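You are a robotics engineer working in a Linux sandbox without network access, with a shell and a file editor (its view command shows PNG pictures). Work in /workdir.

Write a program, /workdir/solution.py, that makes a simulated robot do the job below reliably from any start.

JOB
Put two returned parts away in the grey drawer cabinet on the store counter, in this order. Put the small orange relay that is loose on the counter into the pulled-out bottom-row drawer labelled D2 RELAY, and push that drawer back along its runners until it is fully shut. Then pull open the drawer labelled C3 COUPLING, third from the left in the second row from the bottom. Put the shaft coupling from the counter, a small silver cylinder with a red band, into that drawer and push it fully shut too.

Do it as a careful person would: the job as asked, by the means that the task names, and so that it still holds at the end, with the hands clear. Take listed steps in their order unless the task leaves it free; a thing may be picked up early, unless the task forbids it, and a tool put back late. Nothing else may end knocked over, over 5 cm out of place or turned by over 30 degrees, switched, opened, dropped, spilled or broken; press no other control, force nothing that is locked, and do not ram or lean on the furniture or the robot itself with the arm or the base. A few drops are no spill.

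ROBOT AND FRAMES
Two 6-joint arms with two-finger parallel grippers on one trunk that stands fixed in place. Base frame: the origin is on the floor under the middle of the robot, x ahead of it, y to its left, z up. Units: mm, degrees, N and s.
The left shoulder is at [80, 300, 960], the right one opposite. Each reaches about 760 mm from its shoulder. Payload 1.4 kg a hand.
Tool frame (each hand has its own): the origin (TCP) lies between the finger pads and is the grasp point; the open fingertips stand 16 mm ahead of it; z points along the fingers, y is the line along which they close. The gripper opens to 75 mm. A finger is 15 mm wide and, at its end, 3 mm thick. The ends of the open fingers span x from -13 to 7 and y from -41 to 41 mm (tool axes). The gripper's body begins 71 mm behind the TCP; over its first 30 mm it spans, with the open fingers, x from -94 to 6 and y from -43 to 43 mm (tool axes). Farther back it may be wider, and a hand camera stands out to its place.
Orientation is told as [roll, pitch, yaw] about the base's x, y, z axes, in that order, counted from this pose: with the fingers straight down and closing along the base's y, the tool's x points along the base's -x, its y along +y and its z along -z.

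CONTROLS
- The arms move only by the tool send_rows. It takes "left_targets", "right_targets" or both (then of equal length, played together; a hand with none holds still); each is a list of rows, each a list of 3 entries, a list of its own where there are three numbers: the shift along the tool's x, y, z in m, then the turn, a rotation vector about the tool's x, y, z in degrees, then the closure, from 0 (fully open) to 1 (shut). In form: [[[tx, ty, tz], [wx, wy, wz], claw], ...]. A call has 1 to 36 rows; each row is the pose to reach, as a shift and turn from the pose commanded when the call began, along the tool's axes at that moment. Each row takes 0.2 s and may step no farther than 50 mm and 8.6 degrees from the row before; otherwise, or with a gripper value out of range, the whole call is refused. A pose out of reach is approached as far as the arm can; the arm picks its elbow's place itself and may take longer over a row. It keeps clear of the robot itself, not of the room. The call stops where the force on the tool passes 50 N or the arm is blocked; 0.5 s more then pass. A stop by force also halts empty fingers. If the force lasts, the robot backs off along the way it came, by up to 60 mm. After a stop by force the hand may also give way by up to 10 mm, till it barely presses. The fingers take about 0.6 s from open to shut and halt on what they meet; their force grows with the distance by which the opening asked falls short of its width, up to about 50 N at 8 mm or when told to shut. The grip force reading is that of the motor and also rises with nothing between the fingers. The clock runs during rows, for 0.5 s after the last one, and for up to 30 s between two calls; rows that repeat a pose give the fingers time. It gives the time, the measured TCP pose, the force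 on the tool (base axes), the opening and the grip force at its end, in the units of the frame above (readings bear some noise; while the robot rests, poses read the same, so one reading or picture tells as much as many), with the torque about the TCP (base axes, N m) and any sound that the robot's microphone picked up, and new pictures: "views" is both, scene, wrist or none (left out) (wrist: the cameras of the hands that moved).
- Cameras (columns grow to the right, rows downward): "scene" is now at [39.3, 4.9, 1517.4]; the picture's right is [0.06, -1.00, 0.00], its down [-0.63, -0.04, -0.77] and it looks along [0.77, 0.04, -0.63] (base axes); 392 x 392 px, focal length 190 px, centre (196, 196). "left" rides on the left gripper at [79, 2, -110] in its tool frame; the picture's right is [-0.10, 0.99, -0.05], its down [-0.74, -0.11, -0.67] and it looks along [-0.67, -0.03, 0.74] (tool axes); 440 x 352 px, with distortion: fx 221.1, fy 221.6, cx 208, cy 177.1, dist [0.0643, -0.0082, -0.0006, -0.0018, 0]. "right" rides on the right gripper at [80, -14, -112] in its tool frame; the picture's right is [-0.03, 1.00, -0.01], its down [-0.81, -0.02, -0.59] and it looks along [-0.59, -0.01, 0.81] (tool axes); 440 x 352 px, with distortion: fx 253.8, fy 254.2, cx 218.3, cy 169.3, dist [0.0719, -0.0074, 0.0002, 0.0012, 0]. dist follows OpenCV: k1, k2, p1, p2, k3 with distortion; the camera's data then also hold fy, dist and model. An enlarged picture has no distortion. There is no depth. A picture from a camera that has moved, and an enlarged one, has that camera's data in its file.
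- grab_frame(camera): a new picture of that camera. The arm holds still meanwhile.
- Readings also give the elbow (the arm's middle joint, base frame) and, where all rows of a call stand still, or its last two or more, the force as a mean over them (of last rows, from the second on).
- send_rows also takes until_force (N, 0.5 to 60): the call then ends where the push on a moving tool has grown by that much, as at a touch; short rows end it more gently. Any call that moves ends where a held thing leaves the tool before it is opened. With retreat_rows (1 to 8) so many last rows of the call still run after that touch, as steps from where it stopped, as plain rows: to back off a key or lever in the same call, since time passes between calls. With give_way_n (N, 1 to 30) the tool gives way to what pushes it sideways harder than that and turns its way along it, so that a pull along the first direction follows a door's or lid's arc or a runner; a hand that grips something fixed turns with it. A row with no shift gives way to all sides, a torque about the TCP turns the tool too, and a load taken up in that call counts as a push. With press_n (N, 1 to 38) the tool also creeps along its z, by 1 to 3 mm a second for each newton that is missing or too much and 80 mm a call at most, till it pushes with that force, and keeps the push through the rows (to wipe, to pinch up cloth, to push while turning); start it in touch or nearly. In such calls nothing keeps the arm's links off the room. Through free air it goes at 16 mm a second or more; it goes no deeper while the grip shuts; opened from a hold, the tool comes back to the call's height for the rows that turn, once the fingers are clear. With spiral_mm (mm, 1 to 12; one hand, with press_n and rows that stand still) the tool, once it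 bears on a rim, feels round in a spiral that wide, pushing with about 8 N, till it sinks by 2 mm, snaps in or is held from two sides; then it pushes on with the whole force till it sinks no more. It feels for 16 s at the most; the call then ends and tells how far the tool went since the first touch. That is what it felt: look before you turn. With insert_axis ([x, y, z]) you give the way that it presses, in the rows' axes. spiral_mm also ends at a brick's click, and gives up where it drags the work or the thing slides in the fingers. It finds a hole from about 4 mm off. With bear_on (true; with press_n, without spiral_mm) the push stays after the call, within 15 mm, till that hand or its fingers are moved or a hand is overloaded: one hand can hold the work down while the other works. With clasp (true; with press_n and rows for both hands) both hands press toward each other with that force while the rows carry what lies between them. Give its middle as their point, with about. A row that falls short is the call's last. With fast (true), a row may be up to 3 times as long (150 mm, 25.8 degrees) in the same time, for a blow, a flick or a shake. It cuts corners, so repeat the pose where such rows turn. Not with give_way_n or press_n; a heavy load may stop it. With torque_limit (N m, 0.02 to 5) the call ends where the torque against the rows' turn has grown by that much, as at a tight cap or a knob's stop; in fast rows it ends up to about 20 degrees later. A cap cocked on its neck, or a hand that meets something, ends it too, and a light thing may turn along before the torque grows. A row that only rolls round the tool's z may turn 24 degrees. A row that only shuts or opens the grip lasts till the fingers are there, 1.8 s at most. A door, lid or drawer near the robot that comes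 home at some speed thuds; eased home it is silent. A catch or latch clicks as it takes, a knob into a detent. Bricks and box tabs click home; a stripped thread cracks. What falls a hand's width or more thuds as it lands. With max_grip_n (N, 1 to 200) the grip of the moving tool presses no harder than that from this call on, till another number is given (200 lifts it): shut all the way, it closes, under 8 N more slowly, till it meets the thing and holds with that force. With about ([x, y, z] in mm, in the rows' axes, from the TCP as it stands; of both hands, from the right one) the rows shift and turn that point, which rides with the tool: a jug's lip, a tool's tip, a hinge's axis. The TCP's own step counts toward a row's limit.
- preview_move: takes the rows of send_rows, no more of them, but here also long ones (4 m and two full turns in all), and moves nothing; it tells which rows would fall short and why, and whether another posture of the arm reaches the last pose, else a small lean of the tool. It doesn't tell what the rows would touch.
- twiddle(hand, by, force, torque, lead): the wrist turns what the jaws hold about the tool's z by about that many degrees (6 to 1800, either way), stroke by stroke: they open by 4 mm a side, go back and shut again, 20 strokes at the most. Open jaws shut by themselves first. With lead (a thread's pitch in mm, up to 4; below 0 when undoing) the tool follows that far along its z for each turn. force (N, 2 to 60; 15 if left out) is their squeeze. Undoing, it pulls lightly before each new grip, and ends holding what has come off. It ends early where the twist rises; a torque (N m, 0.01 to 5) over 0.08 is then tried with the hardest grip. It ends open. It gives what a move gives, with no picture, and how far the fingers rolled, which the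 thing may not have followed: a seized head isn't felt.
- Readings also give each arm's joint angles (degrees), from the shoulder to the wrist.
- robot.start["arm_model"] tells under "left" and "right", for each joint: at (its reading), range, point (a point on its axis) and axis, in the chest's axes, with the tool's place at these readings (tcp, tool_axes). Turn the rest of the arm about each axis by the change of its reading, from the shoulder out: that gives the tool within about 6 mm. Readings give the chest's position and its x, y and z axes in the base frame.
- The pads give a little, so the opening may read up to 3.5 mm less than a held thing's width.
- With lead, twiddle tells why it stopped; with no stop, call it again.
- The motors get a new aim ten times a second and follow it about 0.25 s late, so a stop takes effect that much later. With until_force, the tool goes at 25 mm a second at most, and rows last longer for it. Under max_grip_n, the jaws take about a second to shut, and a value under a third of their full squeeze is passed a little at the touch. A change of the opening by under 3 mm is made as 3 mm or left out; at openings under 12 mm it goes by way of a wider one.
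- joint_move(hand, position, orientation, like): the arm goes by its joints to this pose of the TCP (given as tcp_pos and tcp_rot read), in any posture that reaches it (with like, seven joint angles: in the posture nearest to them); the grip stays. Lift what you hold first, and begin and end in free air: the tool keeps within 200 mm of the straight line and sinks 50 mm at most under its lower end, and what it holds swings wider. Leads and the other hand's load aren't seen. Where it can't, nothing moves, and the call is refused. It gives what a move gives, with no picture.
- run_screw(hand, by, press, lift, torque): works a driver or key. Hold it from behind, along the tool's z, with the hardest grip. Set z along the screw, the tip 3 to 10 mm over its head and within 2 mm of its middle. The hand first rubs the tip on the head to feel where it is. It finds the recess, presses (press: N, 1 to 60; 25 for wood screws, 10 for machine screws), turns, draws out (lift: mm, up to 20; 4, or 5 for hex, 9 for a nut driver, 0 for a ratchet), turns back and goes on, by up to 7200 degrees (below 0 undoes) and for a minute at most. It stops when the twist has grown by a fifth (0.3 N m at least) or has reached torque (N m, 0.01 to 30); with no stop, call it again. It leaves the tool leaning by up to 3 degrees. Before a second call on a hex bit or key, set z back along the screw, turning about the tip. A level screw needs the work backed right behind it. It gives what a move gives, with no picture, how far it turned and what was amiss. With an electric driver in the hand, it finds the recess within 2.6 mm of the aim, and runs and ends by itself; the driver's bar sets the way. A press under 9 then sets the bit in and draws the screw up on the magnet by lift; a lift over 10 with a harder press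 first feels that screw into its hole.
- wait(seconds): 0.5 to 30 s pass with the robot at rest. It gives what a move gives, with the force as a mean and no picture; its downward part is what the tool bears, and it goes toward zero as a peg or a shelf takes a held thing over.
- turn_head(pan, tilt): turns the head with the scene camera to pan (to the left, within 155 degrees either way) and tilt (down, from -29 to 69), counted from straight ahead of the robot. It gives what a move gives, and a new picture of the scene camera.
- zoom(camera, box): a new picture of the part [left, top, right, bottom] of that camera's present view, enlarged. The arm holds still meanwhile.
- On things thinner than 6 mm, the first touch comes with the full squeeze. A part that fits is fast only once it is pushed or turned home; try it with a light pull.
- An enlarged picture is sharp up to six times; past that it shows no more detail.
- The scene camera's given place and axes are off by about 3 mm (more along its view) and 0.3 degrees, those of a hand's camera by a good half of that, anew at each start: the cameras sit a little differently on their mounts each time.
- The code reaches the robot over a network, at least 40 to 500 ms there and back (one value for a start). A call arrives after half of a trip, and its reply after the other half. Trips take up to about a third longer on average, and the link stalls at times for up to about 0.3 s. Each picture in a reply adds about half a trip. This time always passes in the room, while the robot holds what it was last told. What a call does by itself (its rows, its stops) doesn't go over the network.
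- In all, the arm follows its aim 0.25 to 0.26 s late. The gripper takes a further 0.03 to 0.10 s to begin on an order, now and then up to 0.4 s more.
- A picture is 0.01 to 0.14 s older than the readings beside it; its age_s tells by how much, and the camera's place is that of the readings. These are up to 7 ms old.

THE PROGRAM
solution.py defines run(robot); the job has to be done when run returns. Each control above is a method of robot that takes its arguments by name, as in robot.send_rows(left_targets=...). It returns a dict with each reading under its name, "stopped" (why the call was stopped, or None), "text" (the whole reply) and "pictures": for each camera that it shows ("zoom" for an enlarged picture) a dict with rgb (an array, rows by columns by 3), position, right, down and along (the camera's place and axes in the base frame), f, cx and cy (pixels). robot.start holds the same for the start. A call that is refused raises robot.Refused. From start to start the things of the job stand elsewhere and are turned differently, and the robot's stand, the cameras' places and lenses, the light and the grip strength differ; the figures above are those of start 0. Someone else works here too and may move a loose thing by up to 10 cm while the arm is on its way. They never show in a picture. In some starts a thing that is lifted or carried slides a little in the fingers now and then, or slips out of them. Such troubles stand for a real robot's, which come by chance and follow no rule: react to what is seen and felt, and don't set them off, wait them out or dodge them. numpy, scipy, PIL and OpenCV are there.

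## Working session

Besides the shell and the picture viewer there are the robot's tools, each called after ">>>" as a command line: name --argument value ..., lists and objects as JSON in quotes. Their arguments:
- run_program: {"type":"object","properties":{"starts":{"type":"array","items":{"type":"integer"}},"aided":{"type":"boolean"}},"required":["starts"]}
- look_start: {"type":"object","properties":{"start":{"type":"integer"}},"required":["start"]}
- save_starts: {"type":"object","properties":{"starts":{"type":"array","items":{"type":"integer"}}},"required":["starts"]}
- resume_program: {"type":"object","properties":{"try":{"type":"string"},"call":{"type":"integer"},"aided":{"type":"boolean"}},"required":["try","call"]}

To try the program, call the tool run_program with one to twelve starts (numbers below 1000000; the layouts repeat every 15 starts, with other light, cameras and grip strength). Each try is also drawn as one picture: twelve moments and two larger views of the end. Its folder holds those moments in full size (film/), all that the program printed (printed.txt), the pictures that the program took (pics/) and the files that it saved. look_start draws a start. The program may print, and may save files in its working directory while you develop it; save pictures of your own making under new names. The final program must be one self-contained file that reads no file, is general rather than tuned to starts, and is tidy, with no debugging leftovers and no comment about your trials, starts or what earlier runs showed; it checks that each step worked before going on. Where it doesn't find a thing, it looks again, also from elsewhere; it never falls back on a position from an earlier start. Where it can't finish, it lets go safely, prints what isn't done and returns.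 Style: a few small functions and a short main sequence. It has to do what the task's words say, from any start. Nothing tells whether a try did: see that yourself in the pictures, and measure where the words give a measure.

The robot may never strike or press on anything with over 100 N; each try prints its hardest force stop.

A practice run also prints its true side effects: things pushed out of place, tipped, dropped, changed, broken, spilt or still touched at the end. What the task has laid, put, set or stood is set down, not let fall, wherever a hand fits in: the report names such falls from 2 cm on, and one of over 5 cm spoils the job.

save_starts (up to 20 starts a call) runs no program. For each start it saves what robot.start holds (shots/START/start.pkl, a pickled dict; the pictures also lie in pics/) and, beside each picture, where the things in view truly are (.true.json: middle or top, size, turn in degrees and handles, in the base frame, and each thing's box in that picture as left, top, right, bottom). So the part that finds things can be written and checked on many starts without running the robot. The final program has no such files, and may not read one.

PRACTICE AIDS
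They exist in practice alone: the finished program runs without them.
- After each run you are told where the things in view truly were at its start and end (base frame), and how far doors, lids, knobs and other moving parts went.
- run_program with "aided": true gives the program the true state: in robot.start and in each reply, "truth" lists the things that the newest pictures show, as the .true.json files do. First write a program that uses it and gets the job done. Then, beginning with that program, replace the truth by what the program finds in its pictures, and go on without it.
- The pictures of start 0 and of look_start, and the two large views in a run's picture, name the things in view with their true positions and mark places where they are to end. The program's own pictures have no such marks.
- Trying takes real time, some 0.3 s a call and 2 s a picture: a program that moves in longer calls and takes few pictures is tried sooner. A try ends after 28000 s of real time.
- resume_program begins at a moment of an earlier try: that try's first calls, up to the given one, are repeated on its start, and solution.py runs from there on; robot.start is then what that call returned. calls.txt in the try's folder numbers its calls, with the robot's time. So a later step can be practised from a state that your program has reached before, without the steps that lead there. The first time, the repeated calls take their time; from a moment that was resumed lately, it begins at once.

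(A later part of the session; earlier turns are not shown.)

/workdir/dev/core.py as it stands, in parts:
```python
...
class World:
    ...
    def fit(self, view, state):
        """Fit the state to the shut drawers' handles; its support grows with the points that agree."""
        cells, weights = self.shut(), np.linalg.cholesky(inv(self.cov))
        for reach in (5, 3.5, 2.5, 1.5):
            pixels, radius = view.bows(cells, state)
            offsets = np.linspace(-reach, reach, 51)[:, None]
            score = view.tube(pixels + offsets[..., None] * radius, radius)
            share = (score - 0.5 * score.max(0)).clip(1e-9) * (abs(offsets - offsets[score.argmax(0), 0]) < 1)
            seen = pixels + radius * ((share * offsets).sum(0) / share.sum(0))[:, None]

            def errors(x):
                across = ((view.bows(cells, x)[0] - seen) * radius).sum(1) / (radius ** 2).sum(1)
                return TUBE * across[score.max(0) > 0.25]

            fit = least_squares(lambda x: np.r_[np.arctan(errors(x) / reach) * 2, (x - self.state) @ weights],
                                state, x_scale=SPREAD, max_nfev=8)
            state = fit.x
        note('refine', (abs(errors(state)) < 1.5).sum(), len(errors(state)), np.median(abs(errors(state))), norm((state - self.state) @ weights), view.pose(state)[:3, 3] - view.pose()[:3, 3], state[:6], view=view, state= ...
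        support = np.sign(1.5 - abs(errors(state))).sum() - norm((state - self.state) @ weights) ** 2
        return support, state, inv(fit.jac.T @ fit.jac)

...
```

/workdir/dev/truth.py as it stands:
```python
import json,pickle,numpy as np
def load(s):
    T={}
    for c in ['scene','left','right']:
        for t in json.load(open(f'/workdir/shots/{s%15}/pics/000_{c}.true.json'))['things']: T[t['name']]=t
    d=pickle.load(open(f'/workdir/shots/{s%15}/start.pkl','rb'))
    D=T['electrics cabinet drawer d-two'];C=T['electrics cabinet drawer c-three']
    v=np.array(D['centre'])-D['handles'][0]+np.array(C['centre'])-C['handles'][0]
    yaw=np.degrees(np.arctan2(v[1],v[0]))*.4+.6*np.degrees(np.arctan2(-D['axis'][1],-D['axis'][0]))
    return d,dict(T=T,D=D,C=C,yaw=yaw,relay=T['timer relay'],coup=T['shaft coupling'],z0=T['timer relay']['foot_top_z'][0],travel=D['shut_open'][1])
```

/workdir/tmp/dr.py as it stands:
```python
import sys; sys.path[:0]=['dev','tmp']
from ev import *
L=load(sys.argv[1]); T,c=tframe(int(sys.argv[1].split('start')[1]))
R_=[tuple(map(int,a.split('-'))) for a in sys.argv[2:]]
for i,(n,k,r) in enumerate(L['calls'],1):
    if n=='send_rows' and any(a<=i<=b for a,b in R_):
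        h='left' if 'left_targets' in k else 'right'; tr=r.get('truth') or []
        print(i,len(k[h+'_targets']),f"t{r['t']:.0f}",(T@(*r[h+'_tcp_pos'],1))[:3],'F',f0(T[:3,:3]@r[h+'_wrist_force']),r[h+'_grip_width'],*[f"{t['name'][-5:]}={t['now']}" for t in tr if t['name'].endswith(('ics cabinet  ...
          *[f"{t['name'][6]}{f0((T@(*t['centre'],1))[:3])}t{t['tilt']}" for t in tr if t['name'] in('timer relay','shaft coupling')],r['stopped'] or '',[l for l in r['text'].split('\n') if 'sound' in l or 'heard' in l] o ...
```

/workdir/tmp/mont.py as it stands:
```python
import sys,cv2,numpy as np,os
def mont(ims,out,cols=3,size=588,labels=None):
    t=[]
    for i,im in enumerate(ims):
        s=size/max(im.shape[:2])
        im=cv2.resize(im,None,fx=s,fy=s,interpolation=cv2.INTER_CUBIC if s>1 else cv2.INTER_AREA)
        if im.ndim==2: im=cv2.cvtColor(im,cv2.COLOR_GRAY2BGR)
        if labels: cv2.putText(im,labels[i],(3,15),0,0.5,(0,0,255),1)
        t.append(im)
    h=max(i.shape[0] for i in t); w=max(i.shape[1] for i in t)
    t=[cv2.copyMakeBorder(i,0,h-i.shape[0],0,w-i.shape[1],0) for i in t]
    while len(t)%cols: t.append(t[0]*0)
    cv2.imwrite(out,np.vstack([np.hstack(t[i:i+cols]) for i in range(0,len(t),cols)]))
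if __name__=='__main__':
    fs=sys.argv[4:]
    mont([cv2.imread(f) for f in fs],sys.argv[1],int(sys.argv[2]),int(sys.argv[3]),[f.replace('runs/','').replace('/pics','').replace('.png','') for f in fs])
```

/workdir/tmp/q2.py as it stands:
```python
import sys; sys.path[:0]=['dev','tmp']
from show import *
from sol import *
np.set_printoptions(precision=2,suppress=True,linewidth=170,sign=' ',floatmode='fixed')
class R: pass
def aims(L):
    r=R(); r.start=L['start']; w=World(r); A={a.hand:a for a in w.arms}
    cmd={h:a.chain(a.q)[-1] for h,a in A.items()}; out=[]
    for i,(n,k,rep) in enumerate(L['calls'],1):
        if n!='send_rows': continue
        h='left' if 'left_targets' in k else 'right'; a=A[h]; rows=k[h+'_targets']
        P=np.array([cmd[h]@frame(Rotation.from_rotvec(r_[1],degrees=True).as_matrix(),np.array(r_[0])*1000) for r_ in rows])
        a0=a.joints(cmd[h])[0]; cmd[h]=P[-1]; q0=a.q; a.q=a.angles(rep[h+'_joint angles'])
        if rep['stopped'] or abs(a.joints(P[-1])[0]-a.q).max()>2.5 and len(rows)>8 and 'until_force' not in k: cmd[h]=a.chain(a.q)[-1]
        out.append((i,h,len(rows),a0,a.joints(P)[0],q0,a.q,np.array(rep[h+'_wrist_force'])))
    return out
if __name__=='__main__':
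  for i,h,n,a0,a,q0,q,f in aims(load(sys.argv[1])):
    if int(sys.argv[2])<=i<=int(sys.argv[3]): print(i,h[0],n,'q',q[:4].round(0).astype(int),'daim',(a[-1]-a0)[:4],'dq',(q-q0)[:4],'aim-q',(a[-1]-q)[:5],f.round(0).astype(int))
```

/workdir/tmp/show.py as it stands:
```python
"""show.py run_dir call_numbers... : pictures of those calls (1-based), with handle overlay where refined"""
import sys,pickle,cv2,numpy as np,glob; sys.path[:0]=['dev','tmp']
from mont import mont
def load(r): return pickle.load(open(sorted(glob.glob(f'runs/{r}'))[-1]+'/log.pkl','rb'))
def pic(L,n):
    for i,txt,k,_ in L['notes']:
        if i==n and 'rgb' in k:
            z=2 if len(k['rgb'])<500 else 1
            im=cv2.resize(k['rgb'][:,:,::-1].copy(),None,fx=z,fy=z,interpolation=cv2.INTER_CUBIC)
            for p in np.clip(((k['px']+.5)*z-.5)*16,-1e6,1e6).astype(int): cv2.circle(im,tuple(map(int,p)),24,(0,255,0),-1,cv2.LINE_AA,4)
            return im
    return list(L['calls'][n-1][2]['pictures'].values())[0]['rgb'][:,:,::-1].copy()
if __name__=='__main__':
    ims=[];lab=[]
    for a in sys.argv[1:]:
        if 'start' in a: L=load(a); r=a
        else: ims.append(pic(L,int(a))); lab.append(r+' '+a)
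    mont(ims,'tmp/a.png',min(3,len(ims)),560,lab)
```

```bash
cd /workdir && sed -i 's/np.median(abs(errors(state))), /np.median(np.r_[0, abs(errors(state))]), /' dev/core.py && python3 tmp/ev.py 013; for s in 3 4 5 7 11; do echo == $s; grep "nudge\|slide\|TROUBLE\|out " runs/013_start$s/notes.txt | awk '/slide/{printf "\n%s %s %s:",$1,$3,$4} /nudge/{printf " %s/%d",substr($3,2),$NF} /TROUBLE/{printf " T%s",$1} / out /{printf " {%s %s}",$4,$5}'; echo; done; grep -A12 "release" runs/013_start4/notes.txt | grep -v "look\|travel" | cut -c1-130
```

```text
013_start3 174 off[-4 -4 1] in[0 -3 1] 45:[135 -19 14 13 27] err[-3 -1 -6] servo[-0 0 -1] t26 off[-0 0 -2] in[-1 -2 2] 139:[138 -36 9 14 29] err[-2 1 -3] servo[0 0 -1] t22 !173:resync
013_start4 171 off[-1 0 -0] in[-1 -1 2] 45:[137 -22 14 13 30] err[-0 0 -3] servo[-1 0 -0] t26 off[-0 1 0] inNONE 137:[137 -37 8 10 33] err[0 -3 -1] servo[0 -0 -2] t26
013_start5 182 off[-1 0 -2] in[0 -2 1] 55:[118 -3 0 40 16] err[-1 0 -1] servo[-1 1 -0] t3 off[-2 2 0] in[1 -2 0] 148:[138 -21 33 32 17] err[-1 -2 -1] servo[0 -1 -1] t5
013_start7 209 off[10 1 10] !40:the fingers did not close on the relay off[-2 -0 2] !63:the relay slipped out of the fingers off[0 0 0] in[-1 1 2] 85:[124 -0 -0 34 16] err[2 1 -4] servo[-0 0 0] t5 off[-0 0 -2] in[1 -1 0] 174:[138 -11 18 17 27] err[-1 -0 2] servo[0 -1 2] t16
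013_start11 176 off[-0 3 1] in[-1 1 3] 51:[134 6 -41 24 19] err[7 2 -10] servo[3 -0 1] t15 off[-1 -2 -2] in[-3 1 2] 143:[138 42 -29 3 32] err[11 4 -8] servo[2 -0 6] t28
== 3
 {145.75 0.67} {144.95 0.66} {145.22 0.67}
63 D2 0: 3.5/7 3.3/11 3.1/16 2.6/10 0.4/10 {0.01 0.72} {0.04 0.75}
93 C3 144.26: -1.7/10 -0.3/19 {145.62 0.75} {145.05 0.75}
157 C3 0: 1.6/25 T169 -0.1/4 {0.22 0.75}
== 4
 {142.61 0.67} {143.16 0.68} {143.51 0.67}
63 D2 0: 1.4/32 {0.14 0.71} {-0.22 0.75}
89 C3 141.16: -2.4/8 -0.6/16 {143.64 0.73} {143.02 0.73}
155 C3 0: 2.4/22 0.5/31 {-0.27 0.74}
== 5
 {163.36 0.66} {163.02 0.67} {163.60 0.67}
74 D2 0: 3.2/9 0.7/18 {0.69 0.70} {-0.07 0.70}
100 C3 161.69: -2.9/10 -2.7/13 -0.4/17 {162.53 0.70} {162.14 0.69}
166 C3 0: 3.3/10 0.966/19 {0.06 0.70}
== 7
 {138.90 0.66} {139.40 0.66} {139.53 0.65} T62 {relay slipped} {138.99 0.65} {139.02 0.65}
103 D2 0: 3.5/16 1.220/25 0.740/38 {0.07 0.73} {-0.29 0.74}
131 C3 137.49: -2.8/12 -3.7/16 -3.8/11 -3.0/13 -0.5/17 {147.24 0.71} {146.89 0.70}
192 C3 0: 2.4/15 2.7/19 0.5/32 {-0.28 0.74}
== 11
 {146.52 0.68} {147.21 0.67} {145.07 0.68}
69 D2 0: 3.2/8 0.702/18 {0.02 0.72} {-0.02 0.69}
95 C3 145.03: -0.3/16 {148.85 0.68} {146.63 0.67}
161 C3 0: T170 T171 -0.2/3 {-0.01 0.70}
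39 release [136.9 -21.6 14.0 13.3 30.3] [8486.8 665.6 616.0] [64.8 38.1 9.4 8.0 6.4] [4.1 4.9 7.1 7.9 11.1] [18, 21, 1, 17, 0]
41 refine 36 39 0.21 2.57 [-1.4 -0.985 -1.8] [765.5 -29.1 879.6 2.4 1.099 1.052]
41 sight [2.3 -0.4 1.6]
41 inhand [-1.028 -1.227 1.9]
42 move [-64.5 -22.4 171.3] [-0.4 0.0 -0.936] 0 [-0.4 0.0 -0.936]
43 move [-9.3 -22.4 103.3] [-0.3 -0.1 -0.2] 0 [-0.3 -0.1 -0.2]
44 refine 0 0 nan 0.00 [0.0 0.0 0.0] [765.5 -29.1 879.6 2.4 1.099 1.052]
45 move [-9.3 -22.4 83.8] [-0.775 0.2 -0.3] 0 [-0.775 0.2 -0.3]
45 letgo 22.10
47 move [-9.7 -22.5 103.1] [-1.125 -0.1 1.202] 0 [-1.125 -0.1 1.202]
--
119 release [136.6 -36.7 8.5 10.4 33.0] [8226.2 9388.5 706.9] [52.8 31.8 7.7 7.5 7.2] [4.0 4.4 7.9 12.2 13.7] [21, 18, 1, 17, 19]
121 refine 35 35 0.10 1.70 [1.087 1.5 -2.4] [765.6 -28.5 877.4 2.5 1.094 1.048]
121 inhand None
123 move [-66.0 -204.3 289.6] [1.3 -0.1 -10.7] 1 [-0.757 -0.739 1.4]
130 move [-11.1 -204.3 221.7] [-0.775 0.1 -7.7] 5 [0.814 -0.2 -3.9]
131 refine 2 2 0.03 0.37 [-0.0 -0.0 -0.927] [765.6 -28.5 877.4 2.6 1.094 1.048]
137 move [-11.1 -204.3 204.8] [-0.3 -0.4 -6.4] 5 [0.2 -0.1 -1.5]
137 letgo 31.40
139 move [-10.3 -204.5 217.8] [-0.0 0.6 -3.9] 0 [-0.0 0.6 -3.9]
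140 move [-66.8 -205.1 291.0] [0.4 -0.5 0.6] 0 [0.4 -0.5 0.6]
```

```bash
cd /workdir && grep -A13 "release" runs/013_start11/notes.txt | grep -v "look\|travel\|sight" | cut -c1-130; python3 tmp/dr.py 013_start11 37-54 125-146 | sed 's/d-two=//;s/three=//' | cut -c1-112; python3 tmp/show.py 013_start11 $(grep "look" runs/013_start11/notes.txt | awk '($1>39&&$1<52)||($1>124&&$1<143){print $1}') 013_start4 121 44
```

```text
39 release [133.5 5.9 -41.1 23.6 18.7] [677.3 171.6 231.8] [75.1 48.7 20.6 18.2 15.5] [4.2 5.7 8.5 9.8 12.7] [20, 6, 18, 23, 22]
41 refine 39 48 0.23 1.99 [2.6 -1.032 0.7] [740.9 170.0 887.9 6.4 0.992 1.079]
41 inhand [-1.5 1.025 3.1]
42 move [-66.0 4.8 180.1] [0.4 -0.2 -2.3] 0 [0.4 -0.2 -2.3]
43 move [-12.6 4.8 107.9] [-0.4 1.5 -1.108] 0 [-0.4 1.5 -1.108]
44 refine 5 6 0.10 2.48 [1.186 0.3 -5.0] [738.5 169.6 889.2 6.4 0.988 1.075]
51 move [-12.6 4.8 76.2] [0.840 1.090 3.0] 5 [2.5 -0.0 0.705]
51 letgo 22.60
53 move [-13.0 6.3 106.8] [0.3 1.017 -3.4] 0 [0.3 1.017 -3.4]
54 move [-65.5 4.7 177.8] [-0.874 -0.0 2.4] 0 [-0.874 -0.0 2.4]
--
123 release [137.5 42.1 -28.6 3.0 32.0] [55932.1 178586.3 1467.1] [43.3 25.7 3.9 4.1 4.3] [3.8 3.8 9.3 14.4 15.9] [20, 18, 1, 23, 
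125 refine 16 16 0.20 1.14 [0.876 -0.0 0.6] [748.1 168.5 889.6 6.2 0.992 1.080]
125 inhand [-2.6 0.6 2.3]
128 move [-66.5 -107.6 299.2] [0.7 0.1 -7.1] 2 [0.779 0.2 -3.2]
135 move [-9.1 -107.6 229.2] [-0.1 -0.5 -7.7] 5 [-0.5 0.5 6.1]
136 refine 1 4 3.19 0.30 [-0.1 -0.0 0.7] [748.2 168.5 889.6 6.2 0.992 1.080]
143 move [-9.1 -107.6 211.4] [2.1 -0.2 4.5] 5 [1.244 -0.2 5.3]
143 letgo 32.00
145 move [-9.7 -107.2 235.3] [-0.952 0.4 3.3] 0 [-0.952 0.4 3.3]
146 move [-65.7 -107.4 296.0] [0.3 3.1 1.7] 0 [0.3 3.1 1.7]
37 2 t64 [-261.5  -30.3   20.0] F [-1 -0 1] 22.6 144.6 0.0 r[-270 -40 20]t0 c[-185 -157 18]t0  
38 8 t66 [-274.4  -31.1   52.7] F [-0 1 -2] 22.6 144.6 0.0 r[-282 -39 52]t0 c[-185 -157 18]t0  
39 8 t68 [-310.8  -40.0   81.2] F [1 1 -3] 22.6 144.6 0.0 r[-320 -49 80]t0 c[-185 -157 18]t0  
40 26 t81 [-54.1  10.9 161.0] F [-5 0 -1] 22.6 144.6 0.0 r[-62 4 165]t30 c[-185 -157 18]t0  
42 2 t84 [-55.8   9.1 159.5] F [6 -1 0] 22.6 144.6 0.0 r[-62 4 163]t30 c[-185 -157 18]t0  
43 17 t88 [-5.8 11.3 89.6] F [-9 1 -1] 22.6 144.6 0.0 r[-9 6 87]t19 c[-185 -157 18]t0  
45 6 t91 [-5.8 11.3 61.7] F [-11 2 -1] 22.6 144.5 0.0 r[-5 9 57]t15 c[-185 -157 18]t0  
46 1 t92 [-5.6 11.3 61.5] F [-3 1 1] 22.6 144.5 0.0 r[-5 9 57]t15 c[-185 -157 18]t0  
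47 1 t93 [-4.9 10.5 61.2] F [-2 1 2] 22.6 144.5 0.0 r[-5 8 56]t15 c[-185 -157 18]t0  
48 1 t94 [-4.1  8.6 60.5] F [10 -2 2] 22.6 144.5 0.0 r[-4 6 55]t15 c[-185 -157 18]t0  
49 1 t95 [-3.4  8.2 60.0] F [-2 0 -0] 22.6 144.4 0.0 r[-3 6 55]t15 c[-185 -157 18]t0  
50 1 t96 [-3.9  9.9 59.7] F [9 -2 2] 22.6 144.4 0.0 r[-4 6 55]t15 c[-185 -157 18]t0  
51 1 t97 [-4.3  9.5 59.7] F [8 -2 1] 22.6 144.5 0.0 r[-5 6 55]t15 c[-185 -157 18]t0  
52 2 t98 [-5.5  8.6 60.5] F [9 -1 1] 31.6 144.1 0.0 r[1 2 41]t0 c[-185 -157 18]t0  
53 8 t100 [-5.8 12.5 85.6] F [4 -1 -0] 31.6 144.2 0.0 r[1 2 41]t0 c[-185 -157 18]t0  
54 14 t104 [-56.4   9.3 161.1] F [6 -0 1] 31.6 144.2 0.0 r[1 2 41]t0 c[-185 -157 18]t0  
126 3 t265 [ -48.2 -103.4  270.8] F [-9 6 -5] 32.0 -0.0 147.9 r[145 1 41]t0 c[-61 -109 272]t39  
127 1 t266 [ -48.5 -104.6  274.3] F [-4 2 -1] 32.0 -0.0 147.9 r[145 1 41]t0 c[-61 -109 275]t40  
128 1 t267 [ -48.0 -103.4  275.4] F [-3 0 -1] 32.0 -0.0 147.9 r[145 1 41]t0 c[-61 -109 276]t40  
129 16 t271 [   5.3 -102.6  201.6] F [-9 2 -3] 32.0 -0.0 147.3 r[145 1 41]t0 c[3 -109 193]t28  
130 1 t272 [   7.8 -102.2  198.0] F [6 -4 1] 32.0 -0.0 147.2 r[145 1 41]t0 c[5 -108 189]t29  
131 1 t273 [   6.4 -101.7  198.3] F [-5 2 -2] 32.0 -0.0 147.2 r[145 1 41]t0 c[4 -108 189]t28  
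132 1 t274 [   6.2 -101.2  203.8] F [13 -6 2] 32.0 -0.0 147.2 r[145 1 41]t0 c[3 -108 194]t28  
133 1 t275 [   5.6 -101.5  206.9] F [-6 2 -2] 32.0 -0.0 147.2 r[145 1 41]t0 c[3 -108 198]t29  
134 1 t276 [   5.8 -101.2  214.8] F [-0 0 -1] 32.0 -0.0 147.2 r[145 1 41]t0 c[4 -108 206]t30  
135 1 t277 [   5.7 -101.4  214.8] F [-3 2 -1] 32.0 -0.0 147.2 r[145 1 41]t0 c[4 -108 206]t30  
137 8 t281 [   7.7 -101.9  196.5] F [-4 1 1] 32.0 -0.0 145.6 r[145 1 41]t0 c[6 -107 189]t28  
138 1 t282 [   7.4 -102.5  196.8] F [2 -1 2] 32.0 -0.0 145.5 r[145 1 41]t0 c[6 -107 189]t28  
139 1 t283 [   6.5 -101.6  196.8] F [-6 3 -1] 32.0 -0.0 145.8 r[145 1 41]t0 c[5 -107 189]t28  
140 1 t284 [   6.3 -101.9  197.1] F [9 -4 5] 32.0 -0.0 145.9 r[145 1 41]t0 c[5 -107 189]t28  
141 1 t285 [   4.8 -102.9  197.7] F [4 -1 2] 32.0 -0.0 145.8 r[145 1 41]t0 c[5 -107 189]t27  
142 1 t286 [   5.9 -101.5  197.7] F [5 -1 2] 32.0 -0.0 145.5 r[145 1 41]t0 c[5 -107 189]t27  
143 1 t287 [   6.8 -102.2  197.3] F [14 -5 4] 32.0 -0.0 145.5 r[145 1 41]t0 c[6 -107 189]t28  
144 2 t288 [   6.4 -103.1  197.1] F [7 -3 3] 41.0 -0.0 145.4 r[145 1 41]t0 c[11 -111 156]t0  
145 7 t290 [   4.3 -101.2  219.4] F [-5 3 -2] 41.0 -0.0 145.5 r[145 1 41]t0 c[11 -111 156]t0  
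146 14 t294 [ -47.7 -100.9  277.4] F [6 -2 2] 41.0 -0.0 145.5 r[145 1 41]t0 c[11 -111 156]t0  
```

View /workdir/tmp/a.png

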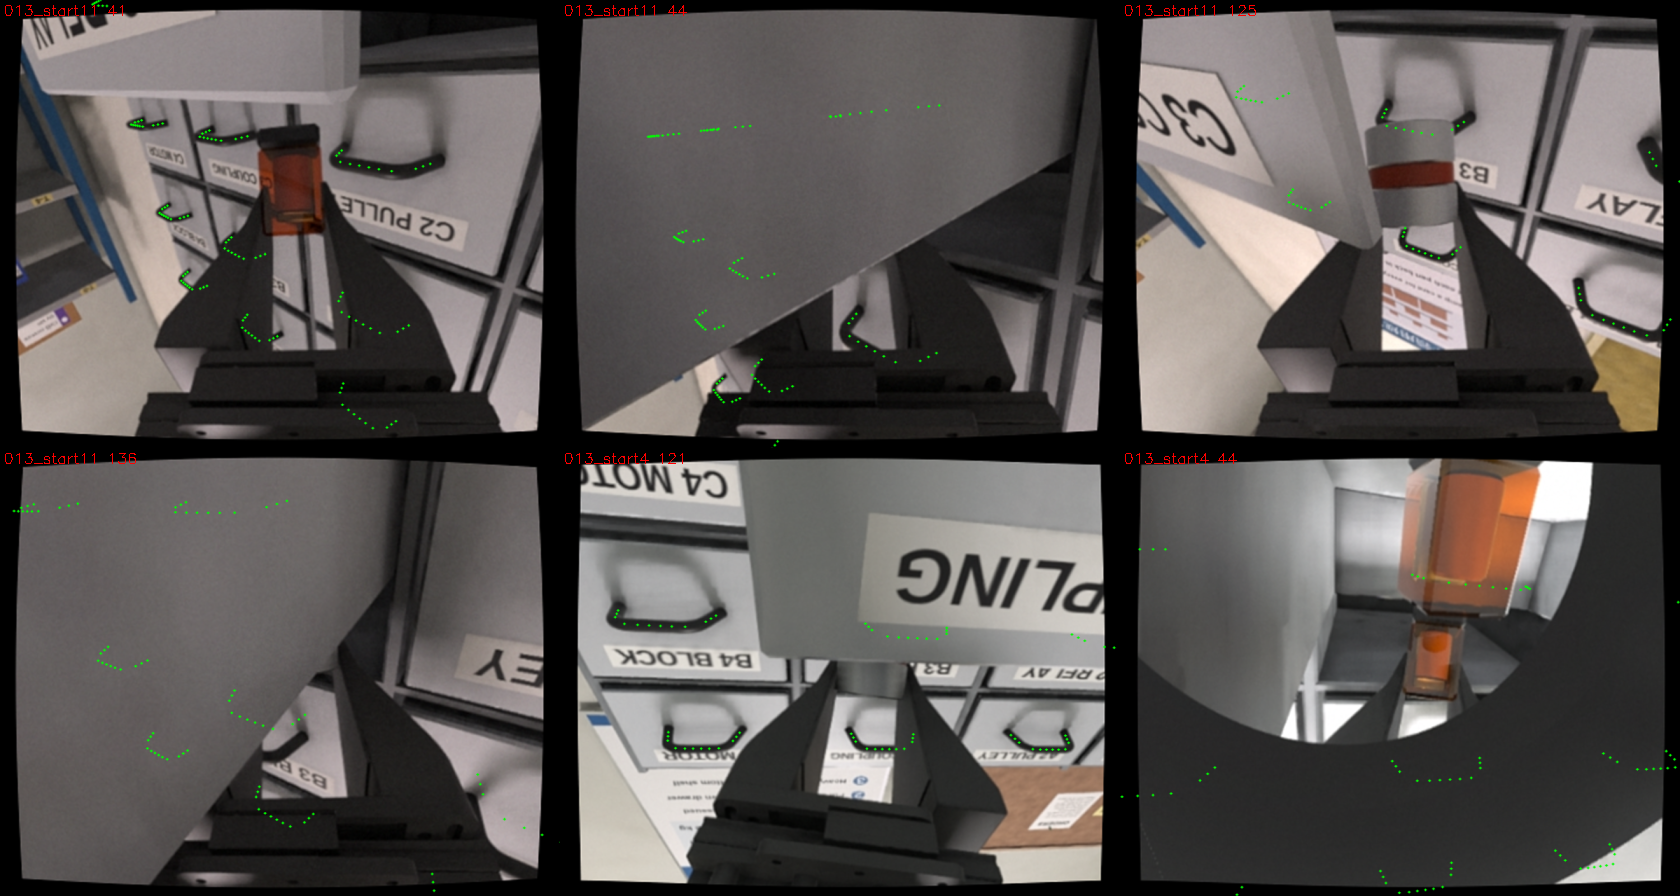

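```bash
cd /workdir && wc -l dev/core.py && sed -n 1,260p dev/core.py
```

```text
923 dev/core.py
"""Put a relay and a shaft coupling away in two drawers of the grey cabinet.

The cabinet's grid of handles is the reference for everything: it places the cabinet in the head
camera's pictures, and corrects the arms' readings in those of the hand cameras. All poses are
planned in the cabinet frame: origin on the counter below the shut handle of D2, x into the
cabinet, y to the left, z up. Units are mm and degrees.
"""
from collections import namedtuple
from contextlib import contextmanager, suppress
from functools import cached_property
from itertools import permutations, product

import cv2
import numpy as np
from numpy.linalg import inv, norm
from scipy.ndimage import map_coordinates
from scipy.optimize import differential_evolution, least_squares
from scipy.spatial import cKDTree
from scipy.spatial.transform import Rotation

# The cabinet at its nominal size; its true proportions are measured.
Drawer = namedtuple('Drawer', 'name row column stock')  # stock: half sides of boxes that cover a stock part
D2, C3 = Drawer('D2', 0, 1, ((14, 11),)), Drawer('C3', 1, 2, ((15, 6), (12, 12), (6, 15)))
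COUNTER, TRAVEL, TUBE, FLOOR = 850, 150, 3.6, 18.5
CELLS = np.array([[(0, 150 * (1 - column), 110 * row) for column in range(4)] for row in range(4)])
HANDLE = np.array([0, 0, 56])
BOW = HANDLE + np.array([(x, side * y, 0) for side in (1, -1) for x, y in
                         ((0, 3), (0, 9), (0.45, 16), (9, 24.8), (14, 26.4), (19, 28))])
BOW_RUN = np.array([(x, side * y, 0) for side in (1, -1) for x, y in 3 * [(0, 1)] + 3 * [(1, 0.3)]])
HANDLE_BOX = (-4, -28, 52), (28, 28, 60)
FIXED_BOXES = [((-2000, -2000, -900), (2000, 2000, 0)), ((28, -2000, 0), (900, 2000, 2000))]  # counter, cabinets
DRAWER_BOXES = [HANDLE_BOX, ((28, -68, 14), (32, 68, 111)), ((32, -66, 14), (200, 66, FLOOR)),  # front, floor
                ((32, 62, 14), (200, 66, 77)), ((32, -66, 14), (200, -62, 77))]  # sides

# The loose parts: nominal size standing, then in each way of lying.
Part = namedtuple('Part', 'name pose size standing')
SIZES = {'relay': [(28, 22, 38), (38, 28, 22), (38, 22, 28)], 'coupling': [(31, 31, 36), (36, 31, 31)]}
LATTICE = np.array(list(product((-0.5, 0, 0.5), repeat=3)))

# The arm: link offsets, and its shape as spheres (x, y, z, radius) by link.
AHEAD = np.array([[0, 0, 1.0], [0, 1, 0], [-1, 0, 0]])  # tool axes with the fingers level
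LINKS = [(0, 0, 0), (20, 0, 0), (0, 0, 264), (245, 0, 60), (74, 0, 0), (0, 0, 0)]
WRIST_TO_TCP = np.array([166.3, 0, -44])
# How far the joints trail their command: at the least, more at full stretch, and by the sag there.
FRICTION, STRAIN, SAG = np.array([(0.2, 0.15, 0.35, 0.4, 0.3, 0.3), (0, 0.85, 0.2, 0, 0, 0), (0, 0.3, 0.1, 0.1, 0, 0)])
SPHERES = {1: [(0, 0, z, 42) for z in (60, 130, 200, 264)],
           2: [(x, 0, 60, 40) for x in (40, 110, 180, 245)],
           3: [(37, 0, 25, 35), (74, 0, 65, 42)],
           6: [(-44, 0, z, 32) for z in (-110, -130, -150, -170)] + [(83, 0, -122, 20)]
           + [(x, -4, x / 4 - 129, 8) for x in range(-10, 60, 13)]
           + list(product((3, -28, -60, -92), range(-39, 40, 13), (-74, -87), [4]))}
FINGER = [((4.5, 2.5, 16), (-7.5, 2.5, 16)), ((6.5, 9, -16), (-44, 9, -13)),  # edges of its back
          ((9, 26, -57), (-98, 26, -56)), ((10, 26, -70), (-98, 26, -70))]

# The estimated state: cabinet x, y, z, yaw, width and height factors; the head camera's error;
# for each arm, its joint and tool errors.
HEAD, ARM = slice(6, 12), {'left': slice(12, 21), 'right': slice(21, 30)}
SPREAD = np.array([99, 99, 25, 9, 0.1, 0.1] + 3 * [4] + 3 * [0.3] + 2 * [1.2, 1.8, 1.6, 2.2, 2.4, 2.6, 2, 2, 2])
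DRIFT = np.array([0.1, 0.2, 0.2, 0.2, 0.15, 0.15, 0.5, 0.5, 0.5])


class Setback(Exception):
    """A step did not work and may be tried again."""


# ---------------------------------------------------------------- geometry

def stack(*values):
    return np.stack(np.broadcast_arrays(*values), -1).astype(float)


def turn(axes, *angles):
    angles = stack(*angles)
    turns = Rotation.from_euler(axes, angles.reshape(-1, len(axes)), degrees=True)
    return turns.as_matrix().reshape(*angles.shape[:-1], 3, 3)


def frame(axes, origin):
    pose = np.zeros(np.broadcast_shapes(np.shape(axes)[:-2], np.shape(origin)[:-1]) + (4, 4))
    pose[..., :3, :3], pose[..., :3, 3], pose[..., 3, 3] = axes, origin, 1
    return pose


def shifted(pose, shift):
    return frame(pose[..., :3, :3], pose[..., :3, 3] + shift)


def transform(pose, points):
    return points @ pose[..., :3, :3].swapaxes(-1, -2) + pose[..., None, :3, 3]


def between(start, end):
    """Shift and rotation vector from one pose to another, in the axes of the first."""
    step = inv(start) @ end
    return step[..., :3, 3], Rotation.from_matrix(step[..., :3, :3]).as_rotvec(degrees=True)


def heading_of(pose):
    return np.degrees(np.arctan2(-pose[0, 1], pose[1, 1]))


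def cabinet_pose(state):
    return frame(turn('z', state[..., 3]), state[..., :3])


def lack(wanted, have):
    return np.maximum(wanted - have, 0) ** 2


def cramped(gaps, room):
    """A cost for gaps below the wanted room, which rises steeply near a touch."""
    return (lack(room, gaps) + 1000 * lack(4, gaps)).sum(-1)


def cheapest(cost, *bounds):
    """The arguments, within their bounds, for which a vectorised cost is lowest."""
    return differential_evolution(lambda x: cost(*x), bounds, popsize=25, maxiter=40, tol=0.002, seed=0,
                                  polish=False, vectorized=True, updating='deferred').x


# ---------------------------------------------------------------- pictures

class View:
    """An undistorted picture; correct(pose, state) turns its camera's read pose into the true one."""

    def __init__(self, world, picture, correct):
        self.world, self.correct, self.rgb = world, correct, np.ascontiguousarray(picture['rgb'])
        self.focal = np.array([picture['f'], picture.get('fy', picture['f'])])
        self.centre = np.array([picture['cx'], picture['cy']]) - 0.5
        self.read = frame(np.transpose([picture[k] for k in ('right', 'down', 'along')]), picture['position'])
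        if picture.get('dist') is not None:
            lens = np.vstack([np.c_[np.diag(self.focal), self.centre], (0, 0, 1)])
            self.rgb = cv2.undistort(self.rgb, lens, np.array(picture['dist'], float))
        self.grey = cv2.GaussianBlur(self.rgb.mean(2, dtype=np.float32), (0, 0), 0.6) + 8

    def pose(self, state=None):
        state = self.world.state if state is None else state
        return inv(cabinet_pose(state)) @ self.correct(self.read, state)

    def project(self, points, state=None):
        """Pixels of points in the cabinet frame, and pixels per mm there."""
        local = transform(inv(self.pose(state)), points)
        gain = self.focal / np.maximum(local[..., 2:], 1)
        return local[..., :2] * gain + self.centre, gain[..., :1]

    def on_level(self, pixels, height):
        """Where the rays through these pixels meet a level plane."""
        pose = self.pose()
        rays = stack(*((pixels - self.centre) / self.focal).T, 1) @ pose[:3, :3].T
        return pose[:3, 3] + rays * (height - pose[2, 3]) / np.minimum(rays[..., 2:], -1e-3)

    def bows(self, cells, state=None):
        """Pixels along the handles of these cells, and the tube's radius across each."""
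        scale = self.world.scale(state)[..., None, :]
        points = (cells[:, None] + BOW).reshape(-1, 3) * scale
        pixels, gain = self.project(points, state)
        run = self.project(points + np.tile(BOW_RUN, (len(cells), 1)), state)[0] - pixels
        across = run[..., ::-1] * (1, -1) / (norm(run, axis=-1, keepdims=True) + 1e-9)
        stretch = np.hypot(1, ((pixels - self.centre) / self.focal * across).sum(-1, keepdims=True))
        return pixels, across * np.maximum(TUBE * gain * stretch, 1)

    def tube(self, pixels, radius):
        """How clearly a short dark tube of that radius, and no long gap, passes through each pixel."""
        def grey(along, *across):
            spots = np.array([pixels + along * radius[..., ::-1] * (1, -1) + k * radius for k in across])
            return map_coordinates(self.grey, [spots[..., 1], spots[..., 0]], order=1, cval=8)

        ends = np.maximum(grey(-12, -0.8, 0, 0.8).min(0), grey(12, -0.8, 0, 0.8).min(0))
        return np.log(np.minimum(grey(0, -1.7, 1.7).min(0), ends) / grey(0, -0.5, 0, 0.5).max(0)).clip(0)

    @cached_property
    def blobs(self):
        """The middles of the dark blobs that may be handles."""
        _, _, stats, middles = cv2.connectedComponentsWithStats(np.uint8(self.grey < 0.6 * surroundings(self.grey, 13)))
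        width, height = stats[:, 2:4].T / self.focal[0]
        return cKDTree(middles[(width > 0.03) & (width < 0.3) & (height < width) & (height > 0.12 * width)])

    def matches(self, states):
        """For each state, about how many handles it puts on a dark blob."""
        pixels, gain = self.project((self.world.shut() + BOW.mean(0)) * self.world.scale(states)[:, None], states)
        return np.exp(-(self.blobs.query(pixels)[0] / gain[..., 0] / 12) ** 2).sum(1)

    @cached_property
    def redness(self):
        red, green, blue = np.float32(self.rgb / np.percentile(self.rgb, 75, axis=(0, 1))).transpose(2, 0, 1)
        return (red - np.maximum(green, blue)) / (red + 0.1)

    def red_patches(self, mask):
        """The pixels of each patch of the mask that has some strong red in it."""
        labels = cv2.connectedComponents(surroundings(np.uint8(mask), 3))[1]
        return [np.argwhere(labels == n)[:, ::-1] for n in np.flatnonzero(np.bincount(labels[self.redness > 0.28]) > 20)]


def surroundings(image, size):
    return cv2.morphologyEx(image, cv2.MORPH_CLOSE, np.ones((size, size)))


def find_grid(view):
    """Rough state of the cabinet from the dark blobs that line up as its handles, or None."""
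    blue = view.rgb[..., 2] > 1.4 * view.rgb[..., 0] + 15
    blobs, old, best = view.blobs.data, view.world.state, (9, None)
    for first in CELLS[1:3, 0] + BOW.mean(0):
        for left, right in permutations(transform(cabinet_pose(old), view.on_level(blobs, first[2])), 2):
            span = (left - right) / 450
            yaw, wide = np.degrees(np.arctan2(-span[0], span[1])), norm(span)
            if not (0.6 < wide < 1.5 and np.cos(np.radians(yaw - old[3])) > 0.7):
                continue
            high = wide * np.linspace(0.82, 1.22, 21)
            origin = left - (first * stack(1, wide, high)) @ turn('z', yaw).T
            states = stack(*origin.T, yaw, wide, high, *old[6:])
            score = view.matches(states)
            if score.max() > best[0]:
                rails = view.project((CELLS.reshape(-1, 3) + (29, 0, 116)) * stack(1, wide, high)[:, None], states)[0]
                score -= 30 * map_coordinates(blue, rails.T[::-1], order=0).mean(0)
                best = max(best, (score.max(), states[score.argmax()]), key=lambda b: b[0])
    note('grid', len(blobs), best[0])  # dev
    return best[1]


def body(part):
    """Points that cover a part."""
    points = LATTICE * part.size
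    if part.name == 'coupling' and part.standing:
        points[:, :2] /= norm(2 * LATTICE[:, :2], axis=1, keepdims=True).clip(1)
    return transform(part.pose, points)


def outline(part, eye):
    """Points whose hull is what shows of a part: the whole relay, or the near side of the band."""
    if part.name == 'relay':
        return body(part)
    centre, axis = part.pose[:3, 3], part.pose[:3, 2 if part.standing else 0]
    side = np.cross(axis, eye - centre)
    side *= part.size[1] / 2 / norm(side)
    angle = np.radians(np.linspace(-69, 69, 13))[:, None]
    arc = centre + np.sin(angle) * side + np.cos(angle) * np.cross(side, axis)
    return np.vstack([arc + 4.2 * axis, arc - 4.2 * axis])


def fit_part(view, name, pixels):
    """Yield (misfit, part) for each way in which the part could rest on the counter and cover the pixels."""
    angle = np.linspace(0, 2 * np.pi, 24, endpoint=False)
    normals, eye = np.array([np.cos(angle), np.sin(angle)]), view.pose()[:3, 3]
    extent, guess = (pixels @ normals).max(0) + 1, view.on_level(pixels.mean(0), 18)
    for nominal, yaw in product(SIZES[name], (20, 70, 110, 160)):
        def part(p):
            size = nominal * p[3:] * view.world.scale().mean()
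            return Part(name, frame(turn('z', p[2]), (*p[:2], size[2] / 2)), size, nominal == SIZES[name][0])

        def misfit(p):
            shown, gain = view.project(outline(part(p), eye))
            return np.r_[((shown @ normals).max(0) - extent) / gain.mean(), 15 * (p[3:] - 1), (p[2] - yaw) / 200]

        fit = least_squares(misfit, [*guess[:2], yaw, 1, 1, 1], x_scale=[1, 1, 5, 0.05, 0.05, 0.05], max_nfev=15)
        yield fit.cost + (0 if part(fit.x).standing else 1.5), part(fit.x)


def find_part(view, name):
    """The named part as it rests on the counter in this view, or None."""
    mask, fits = view.redness > 0.11, []
```

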